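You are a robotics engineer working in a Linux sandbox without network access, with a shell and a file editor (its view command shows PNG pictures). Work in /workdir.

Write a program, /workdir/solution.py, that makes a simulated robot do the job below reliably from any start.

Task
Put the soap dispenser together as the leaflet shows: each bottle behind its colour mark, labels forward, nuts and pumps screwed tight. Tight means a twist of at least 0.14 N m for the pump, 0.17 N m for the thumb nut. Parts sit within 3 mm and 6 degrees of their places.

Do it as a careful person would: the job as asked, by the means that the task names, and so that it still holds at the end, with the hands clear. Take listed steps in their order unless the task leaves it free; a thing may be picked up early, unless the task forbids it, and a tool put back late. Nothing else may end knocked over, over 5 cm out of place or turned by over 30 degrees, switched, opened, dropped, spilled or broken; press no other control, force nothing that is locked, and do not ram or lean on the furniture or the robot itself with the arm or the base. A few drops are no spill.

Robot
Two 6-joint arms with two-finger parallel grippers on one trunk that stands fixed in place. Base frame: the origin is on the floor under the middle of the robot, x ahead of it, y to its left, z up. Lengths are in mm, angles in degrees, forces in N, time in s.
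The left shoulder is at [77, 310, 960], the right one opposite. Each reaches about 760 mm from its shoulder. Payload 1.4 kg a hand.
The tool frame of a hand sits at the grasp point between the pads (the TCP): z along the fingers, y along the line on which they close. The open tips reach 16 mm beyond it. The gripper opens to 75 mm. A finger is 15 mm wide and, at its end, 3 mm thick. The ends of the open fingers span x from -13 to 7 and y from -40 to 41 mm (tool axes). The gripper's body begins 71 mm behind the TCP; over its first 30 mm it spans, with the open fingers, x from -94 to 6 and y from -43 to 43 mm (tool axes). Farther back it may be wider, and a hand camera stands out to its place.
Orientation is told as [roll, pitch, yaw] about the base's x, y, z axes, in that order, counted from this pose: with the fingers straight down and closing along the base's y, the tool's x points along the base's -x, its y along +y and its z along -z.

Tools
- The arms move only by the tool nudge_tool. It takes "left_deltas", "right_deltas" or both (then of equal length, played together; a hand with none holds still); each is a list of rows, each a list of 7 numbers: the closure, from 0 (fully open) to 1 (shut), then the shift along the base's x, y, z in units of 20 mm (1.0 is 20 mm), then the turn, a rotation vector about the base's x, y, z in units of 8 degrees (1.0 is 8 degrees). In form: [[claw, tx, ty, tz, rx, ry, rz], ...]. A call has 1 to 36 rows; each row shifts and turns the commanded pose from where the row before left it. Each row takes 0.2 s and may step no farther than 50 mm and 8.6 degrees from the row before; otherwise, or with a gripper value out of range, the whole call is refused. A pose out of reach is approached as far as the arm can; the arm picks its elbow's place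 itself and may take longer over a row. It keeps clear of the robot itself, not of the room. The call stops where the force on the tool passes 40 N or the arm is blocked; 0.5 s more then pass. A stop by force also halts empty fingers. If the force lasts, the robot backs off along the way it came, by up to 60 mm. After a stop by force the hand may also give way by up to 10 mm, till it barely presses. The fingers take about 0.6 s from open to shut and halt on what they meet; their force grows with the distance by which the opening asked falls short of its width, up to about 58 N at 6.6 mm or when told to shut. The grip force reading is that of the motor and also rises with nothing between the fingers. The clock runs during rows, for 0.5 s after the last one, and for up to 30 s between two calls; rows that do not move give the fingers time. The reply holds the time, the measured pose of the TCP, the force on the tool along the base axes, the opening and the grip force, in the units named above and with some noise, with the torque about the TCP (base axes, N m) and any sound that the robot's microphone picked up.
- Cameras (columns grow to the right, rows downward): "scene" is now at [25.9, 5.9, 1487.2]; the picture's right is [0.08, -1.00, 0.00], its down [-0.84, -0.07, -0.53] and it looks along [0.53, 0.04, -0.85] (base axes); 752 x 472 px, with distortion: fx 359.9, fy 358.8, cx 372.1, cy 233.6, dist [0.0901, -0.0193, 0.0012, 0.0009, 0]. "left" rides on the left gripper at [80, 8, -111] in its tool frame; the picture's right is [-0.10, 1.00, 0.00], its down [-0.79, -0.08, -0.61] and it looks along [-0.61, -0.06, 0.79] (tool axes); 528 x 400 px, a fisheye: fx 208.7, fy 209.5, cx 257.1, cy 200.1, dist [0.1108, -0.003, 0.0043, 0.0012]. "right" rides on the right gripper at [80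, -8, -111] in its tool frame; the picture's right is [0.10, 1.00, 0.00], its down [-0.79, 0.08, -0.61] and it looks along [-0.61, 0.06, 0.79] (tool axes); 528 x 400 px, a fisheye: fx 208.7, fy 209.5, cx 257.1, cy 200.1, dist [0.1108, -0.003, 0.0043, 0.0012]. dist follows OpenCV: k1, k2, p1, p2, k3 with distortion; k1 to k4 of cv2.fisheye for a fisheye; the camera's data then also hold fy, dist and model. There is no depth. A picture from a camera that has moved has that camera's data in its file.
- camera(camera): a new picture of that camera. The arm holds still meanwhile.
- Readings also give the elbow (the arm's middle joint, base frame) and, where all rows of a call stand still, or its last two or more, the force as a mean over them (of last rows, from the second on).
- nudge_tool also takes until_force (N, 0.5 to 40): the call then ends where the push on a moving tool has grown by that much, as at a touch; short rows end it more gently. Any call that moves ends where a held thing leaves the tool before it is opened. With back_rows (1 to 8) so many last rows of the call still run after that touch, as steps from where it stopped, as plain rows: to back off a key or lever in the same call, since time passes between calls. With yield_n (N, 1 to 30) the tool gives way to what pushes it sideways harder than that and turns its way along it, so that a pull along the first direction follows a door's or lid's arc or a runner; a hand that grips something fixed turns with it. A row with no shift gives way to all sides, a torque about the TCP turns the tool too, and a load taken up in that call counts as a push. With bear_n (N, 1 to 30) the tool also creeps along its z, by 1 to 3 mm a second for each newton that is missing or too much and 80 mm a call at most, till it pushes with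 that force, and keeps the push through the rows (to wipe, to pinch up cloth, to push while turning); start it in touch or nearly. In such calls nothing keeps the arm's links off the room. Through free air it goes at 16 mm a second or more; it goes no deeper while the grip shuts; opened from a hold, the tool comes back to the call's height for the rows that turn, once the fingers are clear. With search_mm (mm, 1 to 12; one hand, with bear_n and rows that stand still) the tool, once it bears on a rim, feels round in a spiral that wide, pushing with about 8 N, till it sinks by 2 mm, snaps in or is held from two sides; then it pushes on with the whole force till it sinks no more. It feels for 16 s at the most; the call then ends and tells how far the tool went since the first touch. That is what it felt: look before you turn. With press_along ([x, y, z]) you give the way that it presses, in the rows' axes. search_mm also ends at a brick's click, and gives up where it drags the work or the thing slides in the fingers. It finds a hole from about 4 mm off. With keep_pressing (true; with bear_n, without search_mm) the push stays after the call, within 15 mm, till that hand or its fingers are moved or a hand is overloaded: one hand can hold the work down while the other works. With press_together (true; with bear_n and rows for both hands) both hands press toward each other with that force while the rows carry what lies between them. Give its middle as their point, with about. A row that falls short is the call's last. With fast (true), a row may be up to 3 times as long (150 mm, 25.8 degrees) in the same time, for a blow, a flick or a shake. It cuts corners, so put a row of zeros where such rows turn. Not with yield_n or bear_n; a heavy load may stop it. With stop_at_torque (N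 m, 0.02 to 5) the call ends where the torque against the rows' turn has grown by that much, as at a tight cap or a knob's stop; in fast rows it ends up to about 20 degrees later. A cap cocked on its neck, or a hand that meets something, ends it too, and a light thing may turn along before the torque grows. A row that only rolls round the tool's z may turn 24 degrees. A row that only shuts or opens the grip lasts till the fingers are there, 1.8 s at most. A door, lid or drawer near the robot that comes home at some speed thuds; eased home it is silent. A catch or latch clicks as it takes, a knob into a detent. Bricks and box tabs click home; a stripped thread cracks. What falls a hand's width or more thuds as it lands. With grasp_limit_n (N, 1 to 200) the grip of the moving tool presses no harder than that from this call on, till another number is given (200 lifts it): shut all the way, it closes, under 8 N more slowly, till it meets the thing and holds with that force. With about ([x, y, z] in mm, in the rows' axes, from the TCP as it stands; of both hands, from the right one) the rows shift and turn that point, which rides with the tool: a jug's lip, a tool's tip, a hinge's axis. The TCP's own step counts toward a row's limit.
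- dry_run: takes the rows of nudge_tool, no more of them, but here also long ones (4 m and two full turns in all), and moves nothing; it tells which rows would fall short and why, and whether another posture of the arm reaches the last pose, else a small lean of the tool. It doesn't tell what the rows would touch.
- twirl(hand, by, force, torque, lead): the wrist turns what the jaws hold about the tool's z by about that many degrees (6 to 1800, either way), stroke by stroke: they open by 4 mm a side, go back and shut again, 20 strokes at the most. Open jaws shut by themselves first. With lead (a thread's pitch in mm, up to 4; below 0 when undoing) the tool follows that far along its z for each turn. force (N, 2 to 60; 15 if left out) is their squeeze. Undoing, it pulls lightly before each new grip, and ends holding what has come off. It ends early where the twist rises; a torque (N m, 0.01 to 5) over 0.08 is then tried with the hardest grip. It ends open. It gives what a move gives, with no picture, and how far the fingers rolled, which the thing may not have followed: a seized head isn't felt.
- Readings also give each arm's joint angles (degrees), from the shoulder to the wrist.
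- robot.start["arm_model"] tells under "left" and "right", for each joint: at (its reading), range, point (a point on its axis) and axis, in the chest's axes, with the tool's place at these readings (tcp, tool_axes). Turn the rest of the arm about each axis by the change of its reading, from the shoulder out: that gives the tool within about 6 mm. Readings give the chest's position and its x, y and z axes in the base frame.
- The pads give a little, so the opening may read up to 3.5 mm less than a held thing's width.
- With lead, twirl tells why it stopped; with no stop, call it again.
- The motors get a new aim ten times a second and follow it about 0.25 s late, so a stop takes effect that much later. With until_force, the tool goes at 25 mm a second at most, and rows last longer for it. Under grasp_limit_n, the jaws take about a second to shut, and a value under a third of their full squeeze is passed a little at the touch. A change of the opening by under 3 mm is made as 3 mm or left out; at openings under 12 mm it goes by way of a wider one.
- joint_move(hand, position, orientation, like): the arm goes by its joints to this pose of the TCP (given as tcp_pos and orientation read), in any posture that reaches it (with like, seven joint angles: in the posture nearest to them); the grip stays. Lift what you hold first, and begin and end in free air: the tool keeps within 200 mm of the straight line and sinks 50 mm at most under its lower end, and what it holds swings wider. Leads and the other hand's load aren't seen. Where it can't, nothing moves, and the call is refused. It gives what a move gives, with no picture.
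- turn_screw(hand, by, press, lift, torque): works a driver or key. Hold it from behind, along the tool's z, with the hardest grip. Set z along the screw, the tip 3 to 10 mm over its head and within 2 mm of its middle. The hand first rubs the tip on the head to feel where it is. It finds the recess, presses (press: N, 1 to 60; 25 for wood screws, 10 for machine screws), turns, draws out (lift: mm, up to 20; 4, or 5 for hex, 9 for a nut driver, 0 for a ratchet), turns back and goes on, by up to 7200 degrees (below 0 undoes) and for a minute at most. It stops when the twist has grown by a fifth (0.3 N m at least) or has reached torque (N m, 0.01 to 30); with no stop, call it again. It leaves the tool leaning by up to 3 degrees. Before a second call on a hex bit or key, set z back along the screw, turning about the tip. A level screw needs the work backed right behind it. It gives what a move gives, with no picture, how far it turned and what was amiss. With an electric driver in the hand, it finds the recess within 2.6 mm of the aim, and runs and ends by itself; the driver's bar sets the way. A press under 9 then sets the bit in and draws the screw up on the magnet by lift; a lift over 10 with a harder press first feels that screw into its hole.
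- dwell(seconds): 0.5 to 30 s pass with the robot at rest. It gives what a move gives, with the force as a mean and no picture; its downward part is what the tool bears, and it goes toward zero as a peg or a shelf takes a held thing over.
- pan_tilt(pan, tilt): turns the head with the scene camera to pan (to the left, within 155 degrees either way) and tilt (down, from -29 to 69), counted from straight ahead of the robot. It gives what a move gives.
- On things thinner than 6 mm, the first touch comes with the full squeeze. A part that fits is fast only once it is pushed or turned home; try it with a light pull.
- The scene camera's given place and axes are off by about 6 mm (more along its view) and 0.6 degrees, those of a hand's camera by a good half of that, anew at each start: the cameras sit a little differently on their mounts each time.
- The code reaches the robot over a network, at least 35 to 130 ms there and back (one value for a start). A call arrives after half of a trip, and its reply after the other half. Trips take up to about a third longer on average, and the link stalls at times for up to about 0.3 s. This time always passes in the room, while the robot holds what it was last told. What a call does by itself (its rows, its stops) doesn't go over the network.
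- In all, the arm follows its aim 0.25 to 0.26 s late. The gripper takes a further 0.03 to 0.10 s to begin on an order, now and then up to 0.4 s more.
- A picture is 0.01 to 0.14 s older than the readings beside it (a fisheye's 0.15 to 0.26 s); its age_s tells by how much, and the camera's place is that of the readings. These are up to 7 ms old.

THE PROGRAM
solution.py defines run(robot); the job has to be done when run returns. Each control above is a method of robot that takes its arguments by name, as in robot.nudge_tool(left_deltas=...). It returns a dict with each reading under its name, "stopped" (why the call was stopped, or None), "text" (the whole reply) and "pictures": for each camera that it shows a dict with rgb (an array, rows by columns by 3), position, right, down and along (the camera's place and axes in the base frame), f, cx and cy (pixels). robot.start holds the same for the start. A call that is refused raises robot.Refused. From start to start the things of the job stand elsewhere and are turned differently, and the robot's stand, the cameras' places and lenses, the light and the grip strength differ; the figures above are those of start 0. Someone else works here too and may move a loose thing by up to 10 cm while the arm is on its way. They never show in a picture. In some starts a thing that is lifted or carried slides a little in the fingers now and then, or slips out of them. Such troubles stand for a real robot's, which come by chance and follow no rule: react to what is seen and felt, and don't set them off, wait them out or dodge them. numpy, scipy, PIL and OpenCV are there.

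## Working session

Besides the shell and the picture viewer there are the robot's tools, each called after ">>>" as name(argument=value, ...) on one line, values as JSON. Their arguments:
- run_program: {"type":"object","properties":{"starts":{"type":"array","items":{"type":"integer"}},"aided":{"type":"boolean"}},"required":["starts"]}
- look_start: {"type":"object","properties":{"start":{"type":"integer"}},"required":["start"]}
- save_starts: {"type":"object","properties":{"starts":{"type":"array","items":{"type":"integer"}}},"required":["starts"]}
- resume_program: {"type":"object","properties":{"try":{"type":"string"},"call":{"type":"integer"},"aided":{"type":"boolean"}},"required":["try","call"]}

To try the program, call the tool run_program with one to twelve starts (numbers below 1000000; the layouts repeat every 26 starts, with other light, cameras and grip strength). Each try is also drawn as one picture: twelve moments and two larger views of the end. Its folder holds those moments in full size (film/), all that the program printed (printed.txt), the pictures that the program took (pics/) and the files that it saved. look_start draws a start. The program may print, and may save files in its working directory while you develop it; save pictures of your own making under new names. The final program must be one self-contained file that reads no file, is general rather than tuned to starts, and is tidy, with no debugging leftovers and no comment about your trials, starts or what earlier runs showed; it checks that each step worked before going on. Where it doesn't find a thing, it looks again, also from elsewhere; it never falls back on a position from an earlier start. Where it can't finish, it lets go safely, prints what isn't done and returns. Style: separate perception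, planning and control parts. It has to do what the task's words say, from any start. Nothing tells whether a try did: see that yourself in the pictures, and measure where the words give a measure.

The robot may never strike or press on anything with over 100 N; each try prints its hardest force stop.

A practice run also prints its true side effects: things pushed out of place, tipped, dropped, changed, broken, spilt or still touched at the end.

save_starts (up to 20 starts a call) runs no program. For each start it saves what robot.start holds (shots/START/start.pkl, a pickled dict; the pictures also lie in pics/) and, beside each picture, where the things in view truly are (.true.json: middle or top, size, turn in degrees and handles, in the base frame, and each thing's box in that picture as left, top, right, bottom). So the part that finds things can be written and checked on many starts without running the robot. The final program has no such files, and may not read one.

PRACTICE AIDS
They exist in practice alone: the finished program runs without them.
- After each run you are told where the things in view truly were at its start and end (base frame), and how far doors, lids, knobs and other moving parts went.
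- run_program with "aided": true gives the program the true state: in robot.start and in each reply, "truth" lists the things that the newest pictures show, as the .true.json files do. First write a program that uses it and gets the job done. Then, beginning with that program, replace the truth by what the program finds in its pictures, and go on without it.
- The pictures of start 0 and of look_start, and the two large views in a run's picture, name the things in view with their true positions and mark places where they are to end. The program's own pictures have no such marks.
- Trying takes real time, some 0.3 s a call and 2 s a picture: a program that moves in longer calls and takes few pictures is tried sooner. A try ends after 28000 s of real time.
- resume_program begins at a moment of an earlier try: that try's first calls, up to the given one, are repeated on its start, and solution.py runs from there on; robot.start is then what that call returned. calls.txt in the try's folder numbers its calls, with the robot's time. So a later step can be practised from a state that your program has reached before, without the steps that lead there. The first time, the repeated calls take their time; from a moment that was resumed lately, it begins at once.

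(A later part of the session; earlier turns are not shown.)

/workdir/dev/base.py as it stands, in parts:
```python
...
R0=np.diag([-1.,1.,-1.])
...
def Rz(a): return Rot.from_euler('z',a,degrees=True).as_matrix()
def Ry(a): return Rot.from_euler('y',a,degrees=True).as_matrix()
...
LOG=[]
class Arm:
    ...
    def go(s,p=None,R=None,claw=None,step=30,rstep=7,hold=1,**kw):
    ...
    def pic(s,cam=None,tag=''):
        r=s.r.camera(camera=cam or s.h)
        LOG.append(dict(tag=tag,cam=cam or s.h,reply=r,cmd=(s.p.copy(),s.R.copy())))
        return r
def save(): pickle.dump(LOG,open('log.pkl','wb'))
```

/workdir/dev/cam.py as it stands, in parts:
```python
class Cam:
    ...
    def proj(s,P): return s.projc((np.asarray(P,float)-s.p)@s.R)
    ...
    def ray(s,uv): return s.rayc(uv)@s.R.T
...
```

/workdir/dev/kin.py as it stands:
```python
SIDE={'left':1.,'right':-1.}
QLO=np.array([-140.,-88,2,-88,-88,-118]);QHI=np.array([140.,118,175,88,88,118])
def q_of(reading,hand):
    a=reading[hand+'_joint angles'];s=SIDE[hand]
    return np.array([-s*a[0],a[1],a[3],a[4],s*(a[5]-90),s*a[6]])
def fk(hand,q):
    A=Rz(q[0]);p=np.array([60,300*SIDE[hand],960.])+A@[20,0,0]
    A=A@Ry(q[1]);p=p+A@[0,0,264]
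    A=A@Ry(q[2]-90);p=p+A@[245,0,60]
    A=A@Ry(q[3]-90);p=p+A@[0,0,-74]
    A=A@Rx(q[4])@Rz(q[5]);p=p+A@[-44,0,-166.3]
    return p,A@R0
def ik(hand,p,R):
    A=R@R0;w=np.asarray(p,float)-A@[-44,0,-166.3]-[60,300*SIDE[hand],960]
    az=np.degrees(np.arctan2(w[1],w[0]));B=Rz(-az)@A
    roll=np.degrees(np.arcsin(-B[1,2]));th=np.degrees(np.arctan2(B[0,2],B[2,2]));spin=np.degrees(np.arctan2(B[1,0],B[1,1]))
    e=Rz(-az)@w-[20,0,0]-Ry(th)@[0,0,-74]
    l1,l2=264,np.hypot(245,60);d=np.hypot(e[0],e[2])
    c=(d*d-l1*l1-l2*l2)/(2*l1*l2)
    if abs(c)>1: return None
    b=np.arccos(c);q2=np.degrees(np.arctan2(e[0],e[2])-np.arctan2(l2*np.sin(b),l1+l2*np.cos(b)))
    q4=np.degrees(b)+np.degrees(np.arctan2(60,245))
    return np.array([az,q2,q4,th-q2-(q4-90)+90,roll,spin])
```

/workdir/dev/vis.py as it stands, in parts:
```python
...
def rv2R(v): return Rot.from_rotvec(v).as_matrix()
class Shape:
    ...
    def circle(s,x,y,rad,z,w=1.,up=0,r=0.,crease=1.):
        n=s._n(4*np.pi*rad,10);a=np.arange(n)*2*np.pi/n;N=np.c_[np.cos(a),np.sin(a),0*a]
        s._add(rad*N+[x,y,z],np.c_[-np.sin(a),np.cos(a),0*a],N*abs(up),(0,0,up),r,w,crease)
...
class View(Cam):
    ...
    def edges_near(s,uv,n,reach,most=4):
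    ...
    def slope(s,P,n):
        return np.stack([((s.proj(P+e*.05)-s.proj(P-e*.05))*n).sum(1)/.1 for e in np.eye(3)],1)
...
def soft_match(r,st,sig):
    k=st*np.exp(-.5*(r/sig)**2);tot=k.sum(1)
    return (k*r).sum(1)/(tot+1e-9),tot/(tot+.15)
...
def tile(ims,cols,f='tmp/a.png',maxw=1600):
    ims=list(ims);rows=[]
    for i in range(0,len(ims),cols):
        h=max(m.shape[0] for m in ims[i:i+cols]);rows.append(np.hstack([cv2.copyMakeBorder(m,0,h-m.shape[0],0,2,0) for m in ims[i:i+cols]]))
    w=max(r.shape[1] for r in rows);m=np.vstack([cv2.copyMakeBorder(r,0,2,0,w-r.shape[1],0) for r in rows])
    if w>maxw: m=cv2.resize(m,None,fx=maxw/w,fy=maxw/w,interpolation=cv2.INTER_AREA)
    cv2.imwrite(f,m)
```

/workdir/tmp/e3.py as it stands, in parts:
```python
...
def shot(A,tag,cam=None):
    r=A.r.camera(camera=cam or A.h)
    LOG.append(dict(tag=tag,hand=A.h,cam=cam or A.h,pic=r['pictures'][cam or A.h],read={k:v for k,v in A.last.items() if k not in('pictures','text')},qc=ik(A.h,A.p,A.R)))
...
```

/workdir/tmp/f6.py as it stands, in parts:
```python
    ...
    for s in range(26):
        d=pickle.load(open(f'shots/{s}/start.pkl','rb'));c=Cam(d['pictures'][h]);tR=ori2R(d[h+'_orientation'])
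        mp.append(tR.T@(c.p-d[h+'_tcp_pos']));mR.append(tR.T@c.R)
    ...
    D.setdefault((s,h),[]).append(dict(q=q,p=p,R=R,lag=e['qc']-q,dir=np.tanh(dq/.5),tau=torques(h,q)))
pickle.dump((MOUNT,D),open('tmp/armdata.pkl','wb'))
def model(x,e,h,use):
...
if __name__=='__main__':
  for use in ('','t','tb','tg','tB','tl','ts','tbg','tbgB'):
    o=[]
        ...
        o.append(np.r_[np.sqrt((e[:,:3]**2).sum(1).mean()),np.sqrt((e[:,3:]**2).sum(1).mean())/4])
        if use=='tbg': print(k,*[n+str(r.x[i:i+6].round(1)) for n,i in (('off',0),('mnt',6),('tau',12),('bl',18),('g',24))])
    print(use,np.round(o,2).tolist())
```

>>> run_program(starts=[13], aided=true)

```text
start 13: the program ran to its end; ended at 22 s after 14 calls; force stops 0; side effects: none; picture: runs/008_start13/film.png
truly, at the start (base frame, mm): dispenser holder middle [343.0, 135.0, 798.0], turned -28.0 degrees; shampoo refill bottle middle [484.0, 363.0, 806.0], turned -144.0 degrees; conditioner refill bottle middle [449.0, 453.0, 806.0], turned -89.0 degrees; body wash refill bottle middle [391.0, 342.0, 806.0], turned -89.0 degrees; lock plate middle [364.0, -80.0, 763.0], turned 2.0 degrees; drip pan middle [320.0, 417.0, 757.0], turned -85.0 degrees; pump middle [509.0, -70.0, 813.0], turned -88.0 degrees; pump middle [511.0, -140.0, 813.0], turned -88.0 degrees; pump middle [514.0, -210.0, 813.0], turned -88.0 degrees; thumb nut middle [336.0, -174.0, 756.0], turned 60.0 degrees; thumb nut middle [383.0, -189.0, 756.0], turned -88.0 degrees; pump board middle [402.0, -143.0, 780.0], turned -88.0 degrees; bottle board middle [390.0, 397.0, 744.0], turned -89.0 degrees
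truly, at the end (base frame, mm): dispenser holder middle [353.0, 162.0, 798.0], turned -37.0 degrees; shampoo refill bottle middle [484.0, 363.0, 806.0], turned -144.0 degrees; conditioner refill bottle middle [449.0, 453.0, 806.0], turned -89.0 degrees; body wash refill bottle middle [391.0, 342.0, 806.0], turned -89.0 degrees; lock plate middle [364.0, -80.0, 763.0], turned 2.0 degrees; drip pan middle [320.0, 417.0, 757.0], turned -85.0 degrees; pump middle [509.0, -70.0, 813.0], turned -88.0 degrees; pump middle [511.0, -140.0, 813.0], turned -88.0 degrees; pump middle [514.0, -210.0, 813.0], turned -88.0 degrees; thumb nut middle [336.0, -174.0, 756.0], turned 60.0 degrees; thumb nut middle [383.0, -189.0, 756.0], turned -88.0 degrees; pump board middle [402.0, -143.0, 780.0], turned -88.0 degrees; bottle board middle [390.0, 397.0, 744.0], turned -89.0 degrees; note block middle [258.0, 585.0, 780.0], turned -86.0 degrees
 left t 2.0 cmd [282.4 127.6 980. ] [  0.   0. -28.] read [283.8, 126.1, 977.6] [-0.4, 0.8, -27.0] F [3.6, -1.4, 2.3] T [-0.01, 0.08, 0.05] w 0.0 45.6 q [36.1, 12.6, 0.0, 91.2, 76.9, 89.5, 9.1] stop None
 left t 5.6 cmd [282.4 127.6 800. ] [  0.   0. -28.] read [285.1, 124.9, 806.9] [-0.7, -1.0, -27.4] F [0.1, -0.7, 2.0] T [0.0, 0.04, 0.01] w 0.0 46.5 q [36.2, 23.4, 0.0, 118.1, 37.5, 89.5, 8.8] stop None
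 left t 7.5 cmd [282.4 127.6 785. ] [  0.   0. -28.] read [285.8, 123.3, 791.8] [-0.7, -1.0, -27.5] F [0.6, -1.1, 2.1] T [-0.04, 0.03, 0.04] w 0.0 45.5 q [36.4, 25.7, 0.0, 118.8, 34.3, 89.5, 8.9] stop None
 left t 9.7 cmd [291.8 145.2 785. ] [  0.   0. -28.] read [293.5, 141.9, 789.2] [-0.5, -0.6, -27.6] F [0.1, -1.7, 1.1] T [0.0, 0.08, 0.03] w 0.0 46.5 q [33.0, 25.8, 0.0, 119.7, 33.9, 89.6, 5.4] stop None
 left t 11.7 cmd [301.2 162.9 785. ] [  0.   0. -28.] read [299.2, 150.1, 789.4] [-2.4, -0.5, -27.5] F [-0.1, -4.0, 2.7] T [0.07, 0.01, 0.05] w 0.0 46.1 q [30.2, 25.9, 0.0, 119.6, 33.9, 87.6, 2.8] stop None
 left t 13.7 cmd [310.6 180.5 785. ] [  0.   0. -28.] read [300.5, 151.4, 789.7] [-6.6, -0.6, -27.3] F [-1.5, -8.2, 4.1] T [-0.01, -0.05, 0.04] w 0.0 46.0 q [27.7, 25.9, 0.0, 119.7, 33.8, 83.4, 0.4] stop None
 left t 15.7 cmd [320.  198.2 785. ] [  0.   0. -28.] read [302.9, 156.9, 791.2] [-10.3, -0.8, -27.4] F [-6.2, -9.4, 4.0] T [-0.05, -0.06, -0.06] w 0.0 45.5 q [24.8, 25.9, 0.0, 119.6, 34.2, 79.7, -2.6] stop None
 left t 17.7 cmd [329.4 215.9 785. ] [  0.   0. -28.] read [307.5, 167.5, 794.1] [-12.5, -0.7, -27.1] F [-6.7, -10.6, 5.2] T [-0.1, -0.05, -0.07] w 0.0 45.4 q [21.6, 25.9, 0.0, 119.1, 35.5, 77.5, -5.6] stop None
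 left t 19.7 cmd [338.8 233.5 785. ] [  0.   0. -28.] read [310.9, 187.7, 794.1] [-13.2, 0.3, -27.2] F [-7.7, -8.1, 4.5] T [-0.32, 0.06, -0.02] w 0.0 45.6 q [17.8, 26.4, 0.0, 118.7, 37.4, 77.1, -9.6] stop None
 left t 22.1 cmd [338.8 233.5 985. ] [  0.   0. -28.] read [337.2, 230.7, 977.4] [-0.9, 0.6, -27.4] F [0.2, -0.3, -2.6] T [-0.05, -0.03, 0.03] w 0.0 45.8 q [15.5, 13.1, 0.0, 90.7, 77.0, 89.3, -11.9] stop None
```

```bash
cd /workdir && ls runs/008_start13/pics; python3 - <<'E'
import cv2,numpy as np
a=cv2.imread('runs/004_start0/pics/021_left.png');b=cv2.imread(sorted(__import__('glob').glob('runs/008_start13/pics/*left.png'))[1])
g=lambda m:(255*(m/255.)**.6).astype(np.uint8)
cv2.imwrite('tmp/a.png',cv2.resize(np.hstack([g(a),g(b)]),None,fx=1.6,fy=1.6,interpolation=cv2.INTER_CUBIC))
E
```

```text
000_left.json
000_left.png
000_right.json
000_right.png
000_scene.json
000_scene.png
004_left.json
004_left.png
006_left.json
006_left.png
015_left.json
015_left.png
016_scene.json
016_scene.png
```

View /workdir/tmp/a.png

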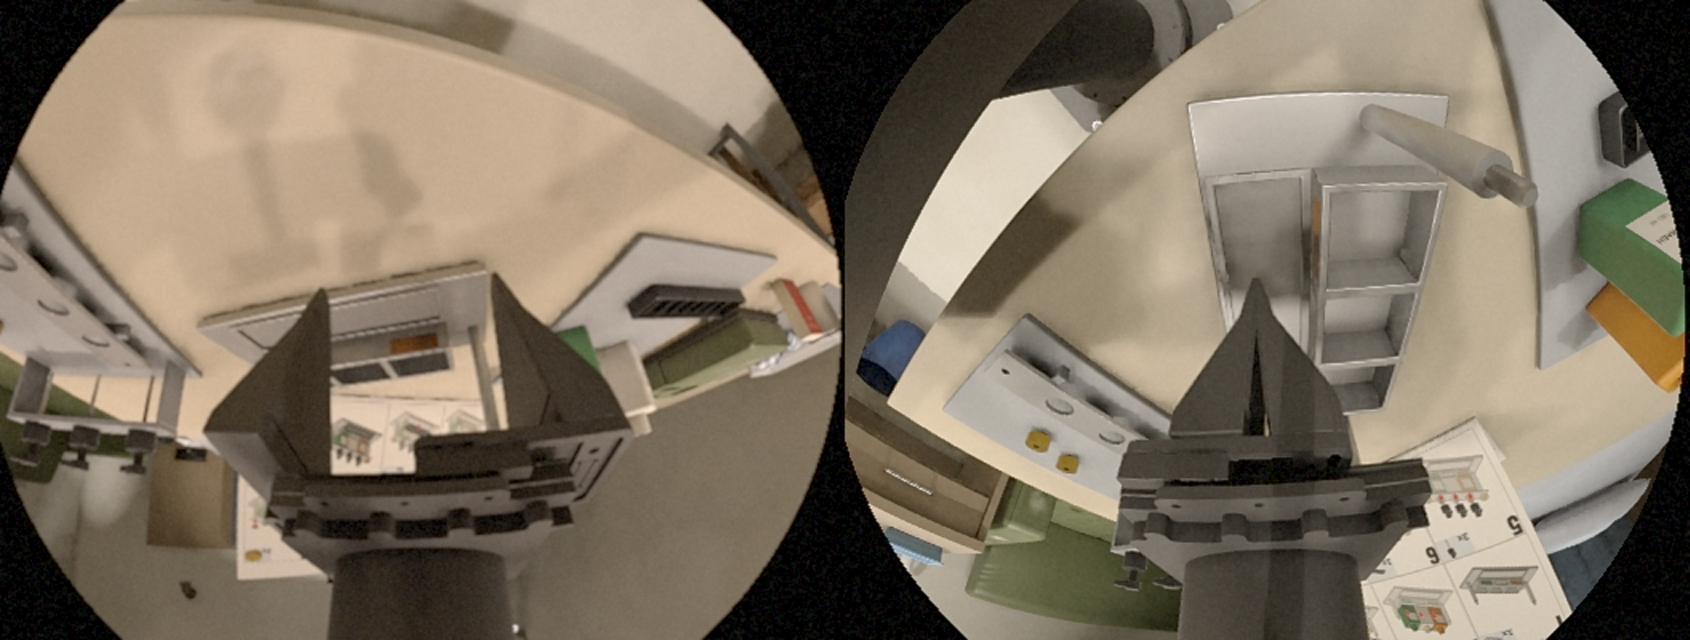

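```bash
cd /workdir && cat > tmp/e6.py <<'E'
def run(robot):
    T={}
    for t in robot.start['truth']: T.setdefault(t['name'],t)
    H=T['dispenser holder'];c=np.array([*H['centre'][:2],740.]);R=Rz(H['yaw'])
    Arm.show=lambda s,tag='':0
    A=Arm(robot,'left');B=Arm(robot,'right')
    LOG.append(dict(tag='start',start=robot.start))
    try:
        for X,p in ((A,[440,230,930]),(B,[440,-30,930])):
            p0,Rs=X.p.copy(),X.R.copy()
            X.go(p=[p[0],p[1],980],R=Rz(0)@Ry(-20)@R0);X.go(p=p)
            for cl in (0,.2,.4,.6,.8,1):
                X.go(claw=cl,hold=5);shot(X,'finger')
            X.go(p=[p[0],p[1],980],claw=0);X.go(p=p0,R=Rs)
        if H['centre'][0]<350:
            p0=c+R@[0,-35,0];Rt=Rz(H['yaw'])@R0
            A.go(p=[p0[0],p0[1],980],R=Rt,claw=1,hold=3)
            A.go(p=[p0[0],p0[1],787],step=15,hold=3)
            A.go(p=A.p+R@[0,190,0],step=6,hold=2)
            A.go(p=A.p+[0,0,200])
    finally: save()
E
cat dev/base.py dev/kin.py <(sed -n '/^def shot/,/^def pose/p' tmp/e3.py | head -n -1) tmp/e6.py > solution.py
```

```text
(no output)
```

>>> run_program(starts=[13,3,19,22,5,16], aided=true)

```text
start 13: the program ran to its end; ended at 54 s after 36 calls; force stops 0; side effects: none; picture: runs/009_start13/film.png
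truly, at the start (base frame, mm): dispenser holder middle [343.0, 135.0, 798.0], turned -28.0 degrees; shampoo refill bottle middle [484.0, 363.0, 806.0], turned -144.0 degrees; conditioner refill bottle middle [449.0, 453.0, 806.0], turned -89.0 degrees; body wash refill bottle middle [391.0, 342.0, 806.0], turned -89.0 degrees; lock plate middle [364.0, -80.0, 763.0], turned 2.0 degrees; drip pan middle [320.0, 417.0, 757.0], turned -85.0 degrees; pump middle [509.0, -70.0, 813.0], turned -88.0 degrees; pump middle [511.0, -140.0, 813.0], turned -88.0 degrees; pump middle [514.0, -210.0, 813.0], turned -88.0 degrees; thumb nut middle [336.0, -174.0, 756.0], turned 60.0 degrees; thumb nut middle [383.0, -189.0, 756.0], turned -88.0 degrees; pump board middle [402.0, -143.0, 780.0], turned -88.0 degrees; bottle board middle [390.0, 397.0, 744.0], turned -89.0 degrees
truly, at the end (base frame, mm): dispenser holder middle [362.0, 170.0, 798.0], turned -28.0 degrees; shampoo refill bottle middle [484.0, 363.0, 806.0], turned -144.0 degrees; conditioner refill bottle middle [449.0, 453.0, 806.0], turned -89.0 degrees; body wash refill bottle middle [391.0, 342.0, 806.0], turned -89.0 degrees; lock plate middle [364.0, -80.0, 763.0], turned 2.0 degrees; drip pan middle [320.0, 417.0, 757.0], turned -85.0 degrees; pump middle [509.0, -70.0, 813.0], turned -88.0 degrees; pump middle [511.0, -140.0, 813.0], turned -88.0 degrees; pump middle [514.0, -210.0, 813.0], turned -88.0 degrees; thumb nut middle [336.0, -174.0, 756.0], turned 60.0 degrees; thumb nut middle [383.0, -189.0, 756.0], turned -88.0 degrees; pump board middle [402.0, -143.0, 780.0], turned -88.0 degrees; bottle board middle [390.0, 397.0, 744.0], turned -89.0 degrees; note block middle [258.0, 585.0, 780.0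], turned -86.0 degrees; green caddy middle [435.0, 630.0, 772.0], turned -90.0 degrees; leaflet middle [732.0, 30.0, 873.0], turned -78.0 degrees

start 3: the program ran to its end; ended at 42 s after 32 calls; force stops 0; side effects: none; picture: runs/009_start3/film.png
truly, at the start (base frame, mm): dispenser holder middle [370.0, 115.0, 798.0], turned 10.0 degrees; shampoo refill bottle middle [492.0, 391.0, 806.0], turned -98.0 degrees; conditioner refill bottle middle [463.0, 507.0, 806.0], turned -98.0 degrees; body wash refill bottle middle [388.0, 406.0, 806.0], turned -98.0 degrees; lock plate middle [375.0, -52.0, 763.0], turned -6.0 degrees; drip pan middle [302.0, 558.0, 757.0], turned -25.0 degrees; pump middle [520.0, -62.0, 813.0], turned -96.0 degrees; pump middle [513.0, -131.0, 813.0], turned -96.0 degrees; pump middle [506.0, -201.0, 813.0], turned -96.0 degrees; thumb nut middle [319.0, -176.0, 756.0], turned 133.0 degrees; thumb nut middle [431.0, -182.0, 756.0], turned -138.0 degrees; bottle board middle [396.0, 461.0, 744.0], turned -98.0 degrees; note block middle [258.0, 685.0, 780.0], turned -86.0 degrees; steel cup middle [258.0, 780.0, 777.0], turned -90.0 degrees; green caddy middle [435.0, 730.0, 772.0], turned -90.0 degrees; pump board middle [404.0, -120.0, 780.0], turned -96.0 degrees
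truly, at the end (base frame, mm): dispenser holder middle [370.0, 115.0, 798.0], turned 10.0 degrees; shampoo refill bottle middle [492.0, 391.0, 806.0], turned -98.0 degrees; conditioner refill bottle middle [463.0, 507.0, 806.0], turned -98.0 degrees; body wash refill bottle middle [388.0, 406.0, 806.0], turned -98.0 degrees; lock plate middle [375.0, -52.0, 763.0], turned -6.0 degrees; drip pan middle [302.0, 558.0, 757.0], turned -25.0 degrees; pump middle [520.0, -62.0, 813.0], turned -96.0 degrees; pump middle [513.0, -131.0, 813.0], turned -96.0 degrees; pump middle [506.0, -201.0, 813.0], turned -96.0 degrees; thumb nut middle [319.0, -176.0, 756.0], turned 133.0 degrees; thumb nut middle [431.0, -182.0, 756.0], turned -138.0 degrees; bottle board middle [396.0, 461.0, 744.0], turned -98.0 degrees; note block middle [258.0, 685.0, 780.0], turned -86.0 degrees; green caddy middle [435.0, 730.0, 772.0], turned -90.0 degrees; pump board middle [404.0, -120.0, 780.0], turned -96.0 degrees

start 19: the program ran to its end; ended at 39 s after 32 calls; force stops 0; side effects: none; picture: runs/009_start19/film.png
truly, at the start (base frame, mm): dispenser holder middle [369.0, 118.0, 798.0], turned -17.0 degrees; shampoo refill bottle middle [502.0, 428.0, 806.0], turned -85.0 degrees; conditioner refill bottle middle [433.0, 515.0, 806.0], turned -23.0 degrees; body wash refill bottle middle [397.0, 419.0, 806.0], turned -85.0 degrees; lock plate middle [354.0, -56.0, 763.0], turned 0.0 degrees; drip pan middle [306.0, 480.0, 757.0], turned 116.0 degrees; pump middle [500.0, -50.0, 813.0], turned -90.0 degrees; pump middle [500.0, -120.0, 813.0], turned -90.0 degrees; pump middle [501.0, -190.0, 813.0], turned -90.0 degrees; thumb nut middle [335.0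, -162.0, 756.0], turned -72.0 degrees; thumb nut middle [396.0, -156.0, 756.0], turned -24.0 degrees; pump board middle [391.0, -121.0, 780.0], turned -90.0 degrees; bottle board middle [393.0, 474.0, 744.0], turned -85.0 degrees; note block middle [258.0, 685.0, 780.0], turned -86.0 degrees; steel cup middle [258.0, 780.0, 777.0], turned -90.0 degrees; green caddy middle [435.0, 730.0, 772.0], turned -90.0 degrees
truly, at the end (base frame, mm): dispenser holder middle [369.0, 118.0, 798.0], turned -17.0 degrees; shampoo refill bottle middle [502.0, 428.0, 806.0], turned -85.0 degrees; conditioner refill bottle middle [433.0, 515.0, 806.0], turned -23.0 degrees; body wash refill bottle middle [397.0, 419.0, 806.0], turned -85.0 degrees; lock plate middle [354.0, -56.0, 763.0], turned 0.0 degrees; drip pan middle [306.0, 480.0, 757.0], turned 116.0 degrees; pump middle [500.0, -50.0, 813.0], turned -90.0 degrees; pump middle [500.0, -120.0, 813.0], turned -90.0 degrees; pump middle [501.0, -190.0, 813.0], turned -90.0 degrees; thumb nut middle [335.0, -162.0, 756.0], turned -72.0 degrees; thumb nut middle [396.0, -156.0, 756.0], turned -24.0 degrees; pump board middle [391.0, -121.0, 780.0], turned -90.0 degrees; bottle board middle [393.0, 474.0, 744.0], turned -85.0 degrees; note block middle [258.0, 685.0, 780.0], turned -86.0 degrees; green caddy middle [435.0, 730.0, 772.0], turned -90.0 degrees

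start 22: the program ran to its end; ended at 44 s after 32 calls; force stops 0; side effects: none; picture: runs/009_start22/film.png
truly, at the start (base frame, mm): dispenser holder middle [403.0, 131.0, 798.0], turned -8.0 degrees; shampoo refill bottle middle [496.0, 323.0, 806.0], turned -93.0 degrees; conditioner refill bottle middle [449.0, 420.0, 806.0], turned -105.0 degrees; body wash refill bottle middle [392.0, 329.0, 806.0], turned -93.0 degrees; lock plate middle [371.0, -146.0, 763.0], turned 3.0 degrees; drip pan middle [299.0, 398.0, 757.0], turned -120.0 degrees; pump middle [516.0, -133.0, 813.0], turned -87.0 degrees; pump middle [520.0, -203.0, 813.0], turned -87.0 degrees; pump middle [524.0, -273.0, 813.0], turned -87.0 degrees; thumb nut middle [313.0, -260.0, 756.0], turned -87.0 degrees; thumb nut middle [422.0, -267.0, 756.0], turned -179.0 degrees; note block middle [258.0, 585.0, 780.0], turned -86.0 degrees; bottle board middle [395.0, 383.0, 744.0], turned -93.0 degrees; steel cup middle [258.0, 680.0, 777.0], turned -90.0 degrees; green caddy middle [435.0, 630.0, 772.0], turned -90.0 degrees; pump board middle [411.0, -209.0, 780.0], turned -87.0 degrees
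truly, at the end (base frame, mm): dispenser holder middle [403.0, 131.0, 798.0], turned -8.0 degrees; shampoo refill bottle middle [496.0, 323.0, 806.0], turned -93.0 degrees; conditioner refill bottle middle [449.0, 420.0, 806.0], turned -105.0 degrees; body wash refill bottle middle [392.0, 329.0, 806.0], turned -93.0 degrees; lock plate middle [371.0, -146.0, 763.0], turned 3.0 degrees; drip pan middle [299.0, 398.0, 757.0], turned -120.0 degrees; pump middle [516.0, -133.0, 813.0], turned -87.0 degrees; pump middle [520.0, -203.0, 813.0], turned -87.0 degrees; pump middle [524.0, -273.0, 813.0], turned -87.0 degrees; thumb nut middle [313.0, -260.0, 756.0], turned -87.0 degrees; thumb nut middle [422.0, -267.0, 756.0], turned -179.0 degrees; note block middle [258.0, 585.0, 780.0], turned -86.0 degrees; bottle board middle [395.0, 383.0, 744.0], turned -93.0 degrees; steel cup middle [258.0, 680.0, 777.0], turned -90.0 degrees; green caddy middle [435.0, 630.0, 772.0], turned -90.0 degrees; pump board middle [411.0, -209.0, 780.0], turned -87.0 degrees

start 5: the program ran to its end; ended at 40 s after 32 calls; force stops 0; side effects: none; picture: runs/009_start5/film.png
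truly, at the start (base frame, mm): dispenser holder middle [374.0, 149.0, 798.0], turned 18.0 degrees; shampoo refill bottle middle [505.0, 444.0, 806.0], turned -87.0 degrees; conditioner refill bottle middle [452.0, 530.0, 806.0], turned -151.0 degrees; body wash refill bottle middle [405.0, 422.0, 806.0], turned -152.0 degrees; lock plate middle [355.0, -71.0, 763.0], turned 1.0 degrees; drip pan middle [290.0, 454.0, 757.0], turned 67.0 degrees; pump middle [500.0, -64.0, 813.0], turned -89.0 degrees; pump middle [501.0, -134.0, 813.0], turned -89.0 degrees; pump middle [502.0, -204.0, 813.0], turned -89.0 degrees; thumb nut middle [293.0, -182.0, 756.0], turned -89.0 degrees; thumb nut middle [393.0, -190.0, 756.0], turned 67.0 degrees; bottle board middle [397.0, 493.0, 744.0], turned -87.0 degrees; leaflet middle [723.0, 205.0, 873.0], turned -80.0 degrees; pump board middle [392.0, -136.0, 780.0], turned -89.0 degrees
truly, at the end (base frame, mm): dispenser holder middle [374.0, 149.0, 798.0], turned 18.0 degrees; shampoo refill bottle middle [505.0, 444.0, 806.0], turned -87.0 degrees; conditioner refill bottle middle [452.0, 530.0, 806.0], turned -151.0 degrees; body wash refill bottle middle [405.0, 422.0, 806.0], turned -152.0 degrees; lock plate middle [355.0, -71.0, 763.0], turned 1.0 degrees; drip pan middle [290.0, 454.0, 757.0], turned 67.0 degrees; pump middle [500.0, -64.0, 813.0], turned -89.0 degrees; pump middle [501.0, -134.0, 813.0], turned -89.0 degrees; pump middle [502.0, -204.0, 813.0], turned -89.0 degrees; thumb nut middle [293.0, -182.0, 756.0], turned -89.0 degrees; thumb nut middle [393.0, -190.0, 756.0], turned 67.0 degrees; bottle board middle [397.0, 493.0, 744.0], turned -87.0 degrees; leaflet middle [723.0, 205.0, 873.0], turned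 -80.0 degrees; pump board middle [392.0, -136.0, 780.0], turned -89.0 degrees

start 16: the program ran to its end; ended at 44 s after 32 calls; force stops 0; side effects: none; picture: runs/009_start16/film.png
truly, at the start (base frame, mm): dispenser holder middle [365.0, 136.0, 798.0], turned 19.0 degrees; shampoo refill bottle middle [476.0, 377.0, 806.0], turned -93.0 degrees; conditioner refill bottle middle [437.0, 489.0, 806.0], turned -93.0 degrees; body wash refill bottle middle [371.0, 382.0, 806.0], turned -93.0 degrees; lock plate middle [374.0, -68.0, 763.0], turned 1.0 degrees; drip pan middle [318.0, 534.0, 757.0], turned 171.0 degrees; pump middle [519.0, -60.0, 813.0], turned -89.0 degrees; pump middle [521.0, -130.0, 813.0], turned -89.0 degrees; pump middle [522.0, -200.0, 813.0], turned -89.0 degrees; thumb nut middle [312.0, -180.0, 756.0], turned -89.0 degrees; thumb nut middle [428.0, -158.0, 756.0], turned 57.0 degrees; note block middle [258.0, 635.0, 780.0], turned -86.0 degrees; bottle board middle [374.0, 437.0, 744.0], turned -93.0 degrees; steel cup middle [258.0, 730.0, 777.0], turned -90.0 degrees; green caddy middle [435.0, 680.0, 772.0], turned -90.0 degrees; pump board middle [411.0, -132.0, 780.0], turned -89.0 degrees
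truly, at the end (base frame, mm): dispenser holder middle [365.0, 136.0, 798.0], turned 19.0 degrees; shampoo refill bottle middle [476.0, 377.0, 806.0], turned -93.0 degrees; conditioner refill bottle middle [437.0, 489.0, 806.0], turned -93.0 degrees; body wash refill bottle middle [371.0, 382.0, 806.0], turned -93.0 degrees; lock plate middle [374.0, -68.0, 763.0], turned 1.0 degrees; drip pan middle [318.0, 534.0, 757.0], turned 171.0 degrees; pump middle [519.0, -60.0, 813.0], turned -89.0 degrees; pump middle [521.0, -130.0, 813.0], turned -89.0 degrees; pump middle [522.0, -200.0, 813.0], turned -89.0 degrees; thumb nut middle [312.0, -180.0, 756.0], turned -89.0 degrees; thumb nut middle [428.0, -158.0, 756.0], turned 57.0 degrees; note block middle [258.0, 635.0, 780.0], turned -86.0 degrees; bottle board middle [374.0, 437.0, 744.0], turned -93.0 degrees; green caddy middle [435.0, 680.0, 772.0], turned -90.0 degrees; pump board middle [411.0, -132.0, 780.0], turned -89.0 degrees
```

```bash
cd /workdir && python3 - <<'E'
exec(open('tmp/common.py').read())
L=pickle.load(open('runs/009_start3/log.pkl','rb'))
ims=[]
for i in (1,3,5,7,9,12):
    e=L[i];m=e['pic']['rgb'][150:310,110:410,::-1];print(e['hand'],e['read'][e['hand']+'_gripper_width'])
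    m=(255*(m/255.)**.55).astype(np.uint8);ims.append(cv2.resize(m,None,fx=2.6,fy=2.6,interpolation=cv2.INTER_CUBIC))
tile(ims,2)
print([e['read'][e['hand']+'_gripper_width'] for e in L[1:]],[e['read'][e['hand']+'_grasp_force'] for e in L[1:]])
E
```

```text
left 74.9
left 45.1
left 15.0
right 74.9
right 45.1
right 0.0
[74.9, 60.2, 45.1, 30.1, 15.0, 0.0, 74.9, 60.2, 45.1, 30.1, 15.0, 0.0] [0.1, 0.0, 0.1, 0.1, 0.1, 42.3, 0.1, 0.0, 0.0, 0.0, 0.1, 42.9]
```

View /workdir/tmp/a.png

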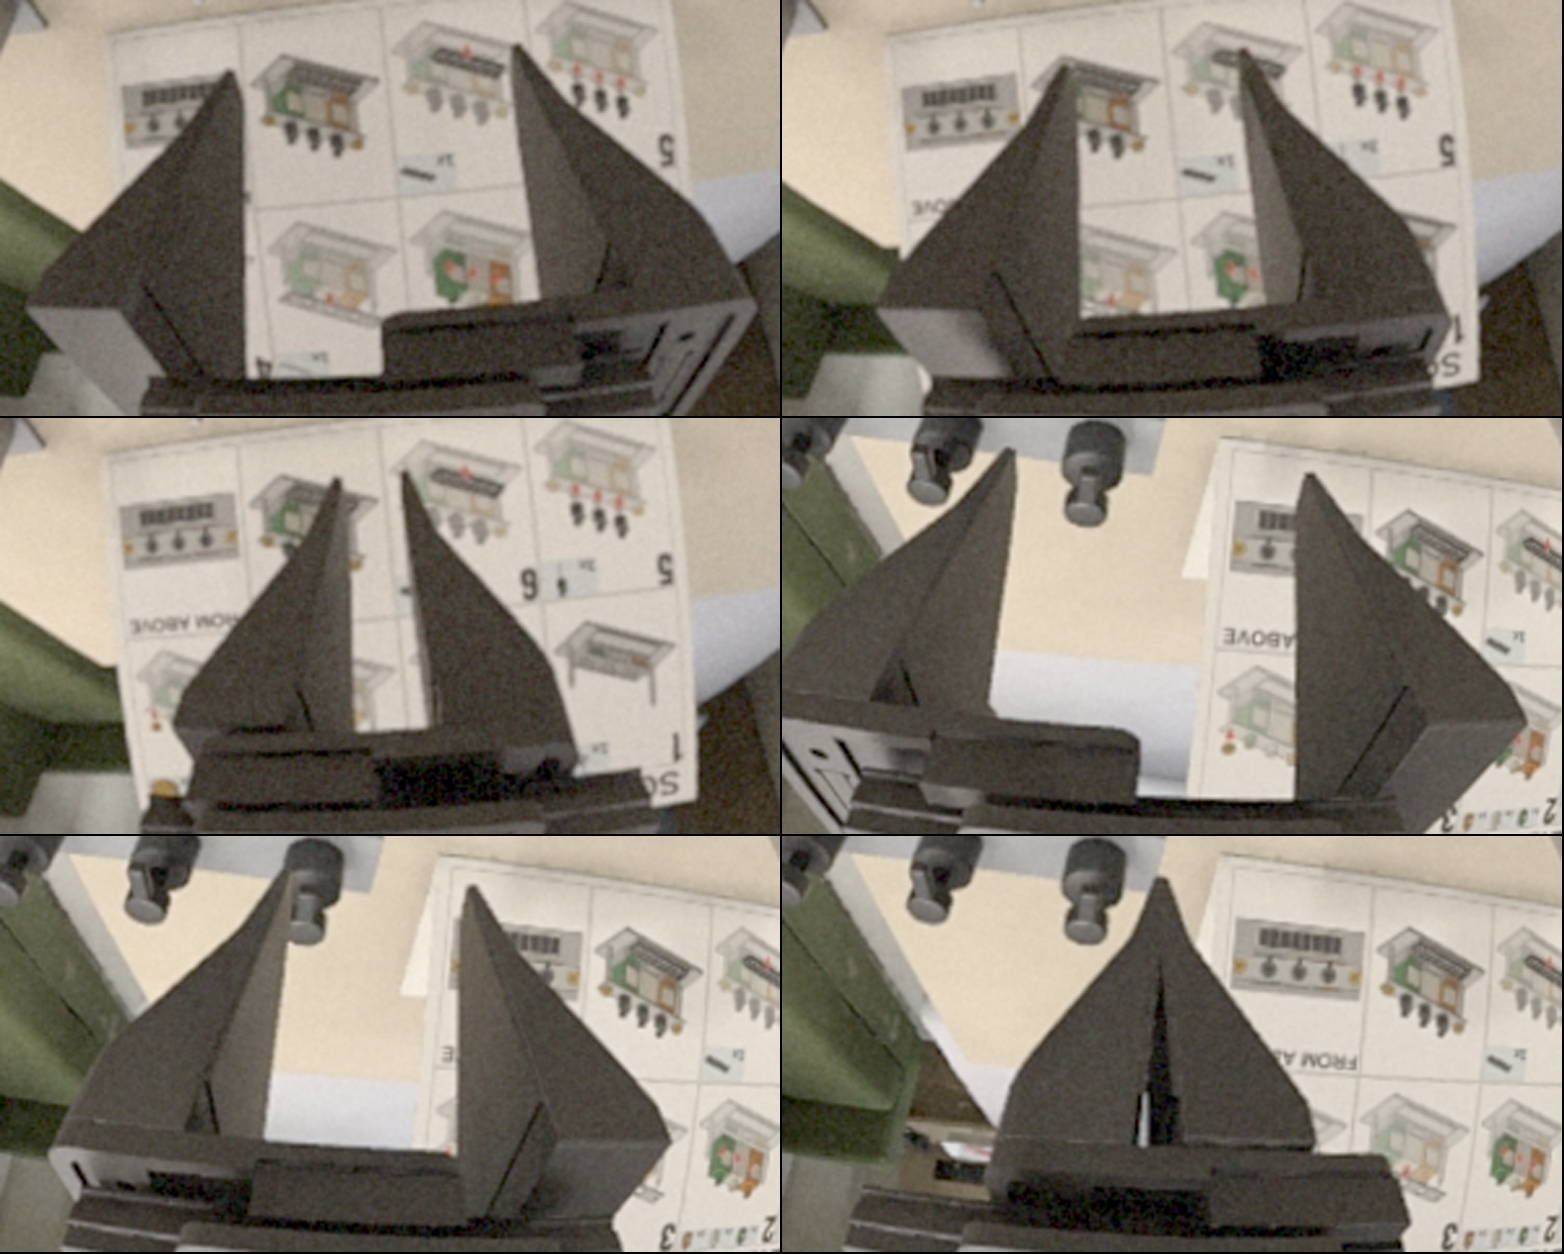

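```bash
cd /workdir && cat > tmp/f7.py <<'E'
exec(open('tmp/common.py').read())
MOUNT,_=pickle.load(open('tmp/armdata.pkl','rb'))
items=[]
for s in (13,3,19,22,5,16):
    L=pickle.load(open(f'runs/009_start{s}/log.pkl','rb'))
    for e in L[1:]:
        h=e['hand'];v=View(e['pic']);v.p,v.R=MOUNT[h][0].copy(),MOUNT[h][1].copy()
        items.append(((s,h),v,e['read'][h+'_gripper_width']))
for s in range(26):
    d=pickle.load(open(f'shots/{s}/start.pkl','rb'))
    for h in SIDE:
        v=View(d['pictures'][h]);v.p,v.R=MOUNT[h][0].copy(),MOUNT[h][1].copy()
        if s not in (13,3,19,22,5,16): items.append(((s,h),v,d[h+'_gripper_width']))
va=[i for i in items if i[0]==(3,'left')]
def tri(sg,a,b):
    px=lambda p:np.array([p[0]/2.6+110,p[1]/2.6+150])
    r=[va[0][1].ray(px(a)),va[4][1].ray(px((b[0],b[1]-418)))];o=[va[0][1].p-[0,sg*va[0][2]/2,0],va[4][1].p-[0,sg*va[4][2]/2,0]]
    A=sum(np.eye(3)-np.outer(x,x) for x in r);return np.linalg.solve(A,sum((np.eye(3)-np.outer(x,x))@y for x,y in zip(r,o)))
V=np.array([tri(-1,(229,70),(335,480)),tri(-1,(195,112),(308,535)),tri(-1,(45,272),(183,692)),tri(-1,(28,305),(175,725)),tri(-1,(243,110),(351,520)),tri(-1,(245,310),(353,725)),
 tri(1,(520,45),(408,472)),tri(1,(565,100),(432,535)),tri(1,(700,208),(550,665)),tri(1,(752,296),(572,740)),tri(1,(515,90),(411,510)),tri(1,(540,295),(432,722))])
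print(V)
SEG=[(0,1),(1,2),(2,3),(4,5),(6,7),(7,8),(8,9),(10,11)];SG=np.repeat([-1,1],6)
M=[];
for a,b in SEG:
    n=max(2,int(np.linalg.norm(V[a]-V[b])/2.5))
    for f in (np.arange(n)+.5)/n:
        if .06<f<.94: m=np.zeros(12);m[a]=1-f;m[b]=f;t=np.zeros(12);t[a]=-1;t[b]=1;M.append((m,t,SG[a],a in(4,10)))
W=np.array([m[0] for m in M]);WT=np.array([m[1] for m in M]);S=np.array([m[2] for m in M]);INNER=np.array([m[3] for m in M])
keys=sorted({i[0] for i in items});X={k:np.zeros(6) for k in keys};V0=V.copy()
def geo(k,v,w,V):
    mir=np.array([1,SIDE[k[1]],1]);P=(W@V+S[:,None]*[0,w/2,0])*mir;T=WT@V*mir
    v.p=MOUNT[k[1]][0]+X[k][:3];v.R=rv2R(np.radians(X[k][3:]))@MOUNT[k[1]][1]
    uv=v.proj(P);t=v.proj(P+T*.01)-uv;t/=np.linalg.norm(t,axis=1)[:,None];return P,uv,np.c_[-t[:,1],t[:,0]],mir
for it,sig in enumerate([6,5,4,3,3,2,2,2,1.5,1.5,1,1,1,1,.7,.7,.7,.7,.7,.7,.7,.7]):
    N=36+6*len(keys);H=np.zeros((N,N));g=np.zeros(N);cs=[];rr=[]
    for k,v,w in items:
        P,uv,n,mir=geo(k,v,w,V);off,st=v.edges_near(uv,n,int(np.ceil(2.5*sig)));r,c=soft_match(off,st,sig)
        c=c*~(INNER&(w<25));G=v.slope(P,n);J=np.zeros((len(P),N));j=36+6*keys.index(k)
        if it>2: J[:,:36]=(W[:,:,None]*(G*mir)[:,None,:]).reshape(len(P),36)
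        J[:,j:j+3]=-G;J[:,j+3:j+6]=-np.radians(np.cross(P-v.p,G));wt=c/(1+sig**2)*4
        H+=J.T@(J*wt[:,None]);g+=J.T@(wt*r);cs.append(c.mean());rr.append(np.sqrt((c*r*r).sum()/c.sum()))
    sd=np.r_[np.full(36,8.),np.tile([2.5,2.5,2.5,.35,.35,.35],len(keys))];x=np.r_[(V-V0).ravel(),np.concatenate([X[k] for k in keys])]
    d=np.linalg.solve(H+np.diag(1/sd**2),g-x/sd**2)*1.2;V=V+d[:36].reshape(12,3)
    for i,k in enumerate(keys): X[k]+=d[36+6*i:42+6*i]
    print(sig,np.mean(cs).round(3),np.mean(rr).round(3))
print(V)
for h in SIDE:
    A=np.array([X[k] for k in keys if k[1]==h]);print(h,A.mean(0),A.std(0))
print(np.array([X[k] for k in keys[:12]]))
ims=[]
for k,v,w in items[:72:7]+items[80:82]:
    P,uv,n,mir=geo(k,v,w,V);im=cv2.resize(v.rgb[150:300,110:410,::-1],None,fx=2,fy=2,interpolation=cv2.INTER_CUBIC)
    for u,vv in uv: cv2.circle(im,(int(((u-110+.5)*2-.5)*16),int(((vv-150+.5)*2-.5)*16)),12,(255,0,255),-1,cv2.LINE_AA,4)
    ims.append(im)
tile(ims[:12],3);pickle.dump((V,X),open('tmp/fingers.pkl','wb'))
E
python3 tmp/f7.py
```

```text
[[  7.29  -4.52  16.33]
 [  4.76 -10.26  -1.89]
 [  7.48 -27.41 -52.97]
 [  9.34 -25.8  -61.69]
 [ -0.99  -0.86   8.5 ]
 [-41.71  -4.28 -27.77]
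 [  8.33   0.31  14.94]
 [  9.6    4.48 -14.27]
 [  6.35  22.49 -48.53]
 [  9.09  21.79 -67.87]
 [ -7.05   0.24  18.13]
 [-47.     1.77 -24.79]]
6 0.78 3.252
5 0.793 1.741
4 0.789 1.235
3 0.778 1.047
3 0.784 0.729
2 0.77 0.551
2 0.771 0.504
2 0.771 0.502
1.5 0.764 0.449
1.5 0.764 0.443
1 0.752 0.405
1 0.752 0.395
1 0.752 0.395
1 0.752 0.395
0.7 0.736 0.37
0.7 0.735 0.366
0.7 0.735 0.366
0.7 0.735 0.366
0.7 0.735 0.366
0.7 0.735 0.366
0.7 0.735 0.366
0.7 0.735 0.366
[[  7.61  -1.35  15.81]
 [  8.04  -6.57 -14.5 ]
 [  8.05 -23.52 -55.21]
 [  7.27 -24.16 -61.61]
 [ -6.35   0.74  13.32]
 [-42.78  -1.27 -27.03]
 [  7.49   2.19  15.28]
 [  8.15   7.11 -14.46]
 [  7.54  22.77 -50.85]
 [  4.46  24.99 -66.48]
 [ -3.71  -0.46  15.13]
 [-43.67   1.71 -28.01]]
left [-0.33  0.15 -0.09 -0.21  0.05 -0.04] [2.88 1.56 3.59 0.16 0.17 0.16]
right [ 0.34  0.25  0.15 -0.16 -0.05 -0.04] [3.03 1.74 2.65 0.2  0.16 0.16]
[[ 1.44  1.   -2.14 -0.33 -0.11 -0.18]
 [ 5.7  -0.12 -3.3  -0.34 -0.23 -0.19]
 [-3.94  0.27  4.66 -0.35  0.39  0.02]
 [ 3.73 -4.13 -3.79  0.4   0.27 -0.04]
 [-0.47  0.76  1.92 -0.3   0.08  0.14]
 [ 2.34 -2.01  0.95 -0.41 -0.14  0.01]
 [-2.8   1.69 -0.67 -0.42  0.1   0.01]
 [-7.77  2.34  3.97 -0.04 -0.33  0.29]
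 [ 4.52 -0.22 -6.94 -0.32 -0.15  0.04]
 [ 2.91 -1.87  2.65 -0.28 -0.14  0.14]
 [-0.68  1.87 -3.84  0.07 -0.1  -0.18]
 [-1.85  0.78 -0.95 -0.33  0.31  0.31]]
```

```bash
cd /workdir && timeout 550 python3 - <<'E'
src=open('tmp/f6.py').read().replace("for use in ('','t','tb','tg','tB','tl','ts','tbg','tbgB'):","for use in ('tbg','tbgB'):").replace("if use=='tbg': print(k,*[n+str(r.x[i:i+6].round(1)) for n,i in (('off',0),('mnt',6),('tau',12),('bl',18),('g',24))])","print(k,len(L),*[n+str(r.x[i:i+6].round(2)) for n,i in (('off',0),('mnt',6),('tau',12),('bl',18),('g',24),('B',30))])")
exec(src)
E
```

```text
left [  80.36    8.03 -110.65] [0.46 0.44 0.19] [-28.47 -31.37  91.76] [0.05 0.07 0.06]
right [  80.45   -7.72 -111.26] [0.29 0.3  0.18] [-30.58 -27.73  81.11] [0.05 0.08 0.04]
(13, 'left') 24 off[-1.31  0.5   2.27 -2.09  2.62  1.27] mnt[-0.34 -0.47 -4.   -0.25 -0.06 -0.27] tau[ 0.   -0.18 -0.16  0.71 -0.67 -0.99] bl[-0.15 -0.06 -0.02 -0.09 -0.26 -0.24] g[ 0.36  1.11 -0.79 -0.15  0.51 -0.19] B[0. 0. 0. 0. 0. 0.]
(13, 'right') 20 off[ 0.17 -6.82  6.08 -3.43 -0.04 -1.04] mnt[-0.37  0.19 -2.05  0.17 -0.43  0.66] tau[-0.    0.61 -0.58  0.19 -0.65 -1.39] bl[-0.17 -0.22 -0.15 -0.   -0.14 -0.15] g[ 0.53 -2.22 -0.26 -0.79 -0.33 -0.1 ] B[0. 0. 0. 0. 0. 0.]
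(3, 'left') 24 off[-1.1   2.57 -2.66 -1.56  1.96 -1.51] mnt[-3.26  0.69 -4.19 -0.36 -0.04 -0.42] tau[-0.   -0.42  0.78 -1.02 -2.82 -1.05] bl[-0.15 -0.01  0.04 -0.04 -0.12 -0.27] g[ 0.02  2.37 -0.77 -1.45 -1.75 -0.04] B[0. 0. 0. 0. 0. 0.]
(3, 'right') 20 off[ 0.23 -0.8   0.11 -0.87 -1.18 -2.06] mnt[-8.33  1.67  1.32  0.14 -0.65 -0.77] tau[-0.    0.09  0.11  1.09 -4.04  0.63] bl[-0.16 -0.17 -0.1  -0.15 -0.13 -0.26] g[-0.08  0.39  0.39  0.93 -2.9   0.01] B[0. 0. 0. 0. 0. 0.]
(18, 'left') 24 off[-0.28 -6.07  8.8  -3.94  0.59  0.98] mnt[-0.05 -0.44 -3.19 -0.29 -0.23 -0.02] tau[-0.    0.39 -1.    0.45 -1.25 -1.41] bl[-0.2  -0.07 -0.04 -0.02 -0.17 -0.16] g[ 1.1  -2.34 -1.25 -1.53 -1.2  -0.17] B[0. 0. 0. 0. 0. 0.]
(18, 'right') 20 off[-0.53  3.31 -6.41  2.46  0.13 -0.  ] mnt[ 4.55  0.25 -1.55  0.01 -0.13 -1.06] tau[-0.   -0.24  0.88  1.53 -2.44  1.38] bl[-0.15 -0.09  0.01  0.03 -0.16 -0.14] g[-0.4   1.87  0.66  1.48 -1.65  0.06] B[0. 0. 0. 0. 0. 0.]
tbg [[1.68, 0.49], [1.41, 0.32], [1.38, 0.55], [0.85, 0.25], [1.69, 0.57], [1.4, 0.33]]
(13, 'left') 24 off[-0.32 -0.55  0.65 -0.83  2.2   0.76] mnt[-0.25 -0.35 -0.86 -0.28 -0.03 -0.03] tau[-0.    0.18 -0.19  0.33  2.08 -0.83] bl[-0.16 -0.06 -0.02 -0.05 -0.13 -0.22] g[-0.1  -0.89 -0.05 -0.28  0.54 -0.07] B[-5.26 -2.58 -1.92 -0.17 -1.05 -0.32]
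(13, 'right') 20 off[-0.11 -0.57  1.01 -2.57  0.65 -0.66] mnt[ 0.01  0.07 -1.46  0.17 -0.51  0.5 ] tau[-0.    0.14 -0.14  0.65  0.36 -1.04] bl[-0.17 -0.08 -0.05 -0.05 -0.13 -0.2 ] g[ 0.05 -0.64 -0.05  0.25 -0.03 -0.01] B[-8.79 -1.63 -0.69 -0.03 -0.86 -0.11]
(3, 'left') 24 off[-0.2  -0.26 -0.68 -0.7   1.45 -1.98] mnt[-2.73  0.85 -0.33 -0.29 -0.06 -0.29] tau[-0.    0.11  0.21 -0.19  0.59 -1.06] bl[-0.15 -0.03 -0.   -0.09 -0.17 -0.25] g[-0.03 -0.28 -0.01 -0.53  0.08 -0.12] B[-0.95 -3.28 -0.85  0.02 -1.23 -0.2 ]
(3, 'right') 20 off[ 0.16 -0.57  2.22 -0.47 -0.89 -2.21] mnt[-8.12  1.66  0.45  0.15 -0.57 -0.63] tau[ 0.    0.14 -0.3   0.63 -1.37 -0.24] bl[-0.16 -0.1  -0.09 -0.1  -0.16 -0.27] g[ 0.02 -0.21  0.38  0.27 -1.24 -0.06] B[ 2.62 -0.78 -2.59  0.17 -0.83  0.16]
(18, 'left') 24 off[-0.06  0.07 -0.52 -2.11  0.23  0.82] mnt[-0.22 -0.5  -3.7  -0.4  -0.1   0.23] tau[-0.    0.03  0.02 -0.1   0.51 -1.39] bl[-0.18 -0.05 -0.04 -0.07 -0.12 -0.16] g[-0.01  0.08 -0.16 -0.61 -0.36 -0.11] B[-12.12   0.46  -3.69  -0.1   -0.97  -0.06]
(18, 'right') 20 off[-0.05  0.55  0.06  1.8   0.49 -0.63] mnt[ 5.18  0.45 -2.85  0.08 -0.12 -0.91] tau[ 0.    0.03  0.12  0.77  1.5  -1.35] bl[-0.14 -0.09 -0.02 -0.06 -0.16 -0.15] g[-0.    0.07  0.08  0.44  0.38 -0.02] B[10.78 -1.49 -0.79 -0.03 -1.06 -0.05]
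tbgB [[0.62, 0.12], [0.6, 0.17], [0.64, 0.18], [0.75, 0.18], [0.57, 0.13], [0.75, 0.15]]
```

```bash
cd /workdir && cat > tmp/e7.py <<'E'
def run(robot):
    T={}
    for t in robot.start['truth']: T.setdefault(t['name'],t)
    H=T['dispenser holder'];c=np.array([*H['centre'][:2],740.]);R=Rz(H['yaw'])
    A=Arm(robot,'left')
    p0=c+R@[0,-5,0];Rt=Rz(H['yaw'])@R0
    A.go(p=[p0[0],p0[1],980],R=Rt,claw=.5,hold=3)
    A.go(p=[p0[0],p0[1],800],step=15,hold=3);A.pic()
    A.go(p=[p0[0],p0[1],765],step=5,hold=3)
    A.go(claw=1,hold=5);A.pic()
    for i in range(4): A.go(p=A.p+[0,0,20],step=5,hold=3)
    A.pic();A.pic('scene')
    A.go(p=A.p+[90,0,0],R=Rz(45)@Rt,step=8,rstep=3,hold=3)
    A.go(p=A.p+[0,0,-75],step=5,hold=3)
    A.go(claw=.6,hold=5)
    A.go(p=A.p+[0,0,200])
E
cat dev/base.py dev/kin.py tmp/e7.py > solution.py
```

```text
(no output)
```

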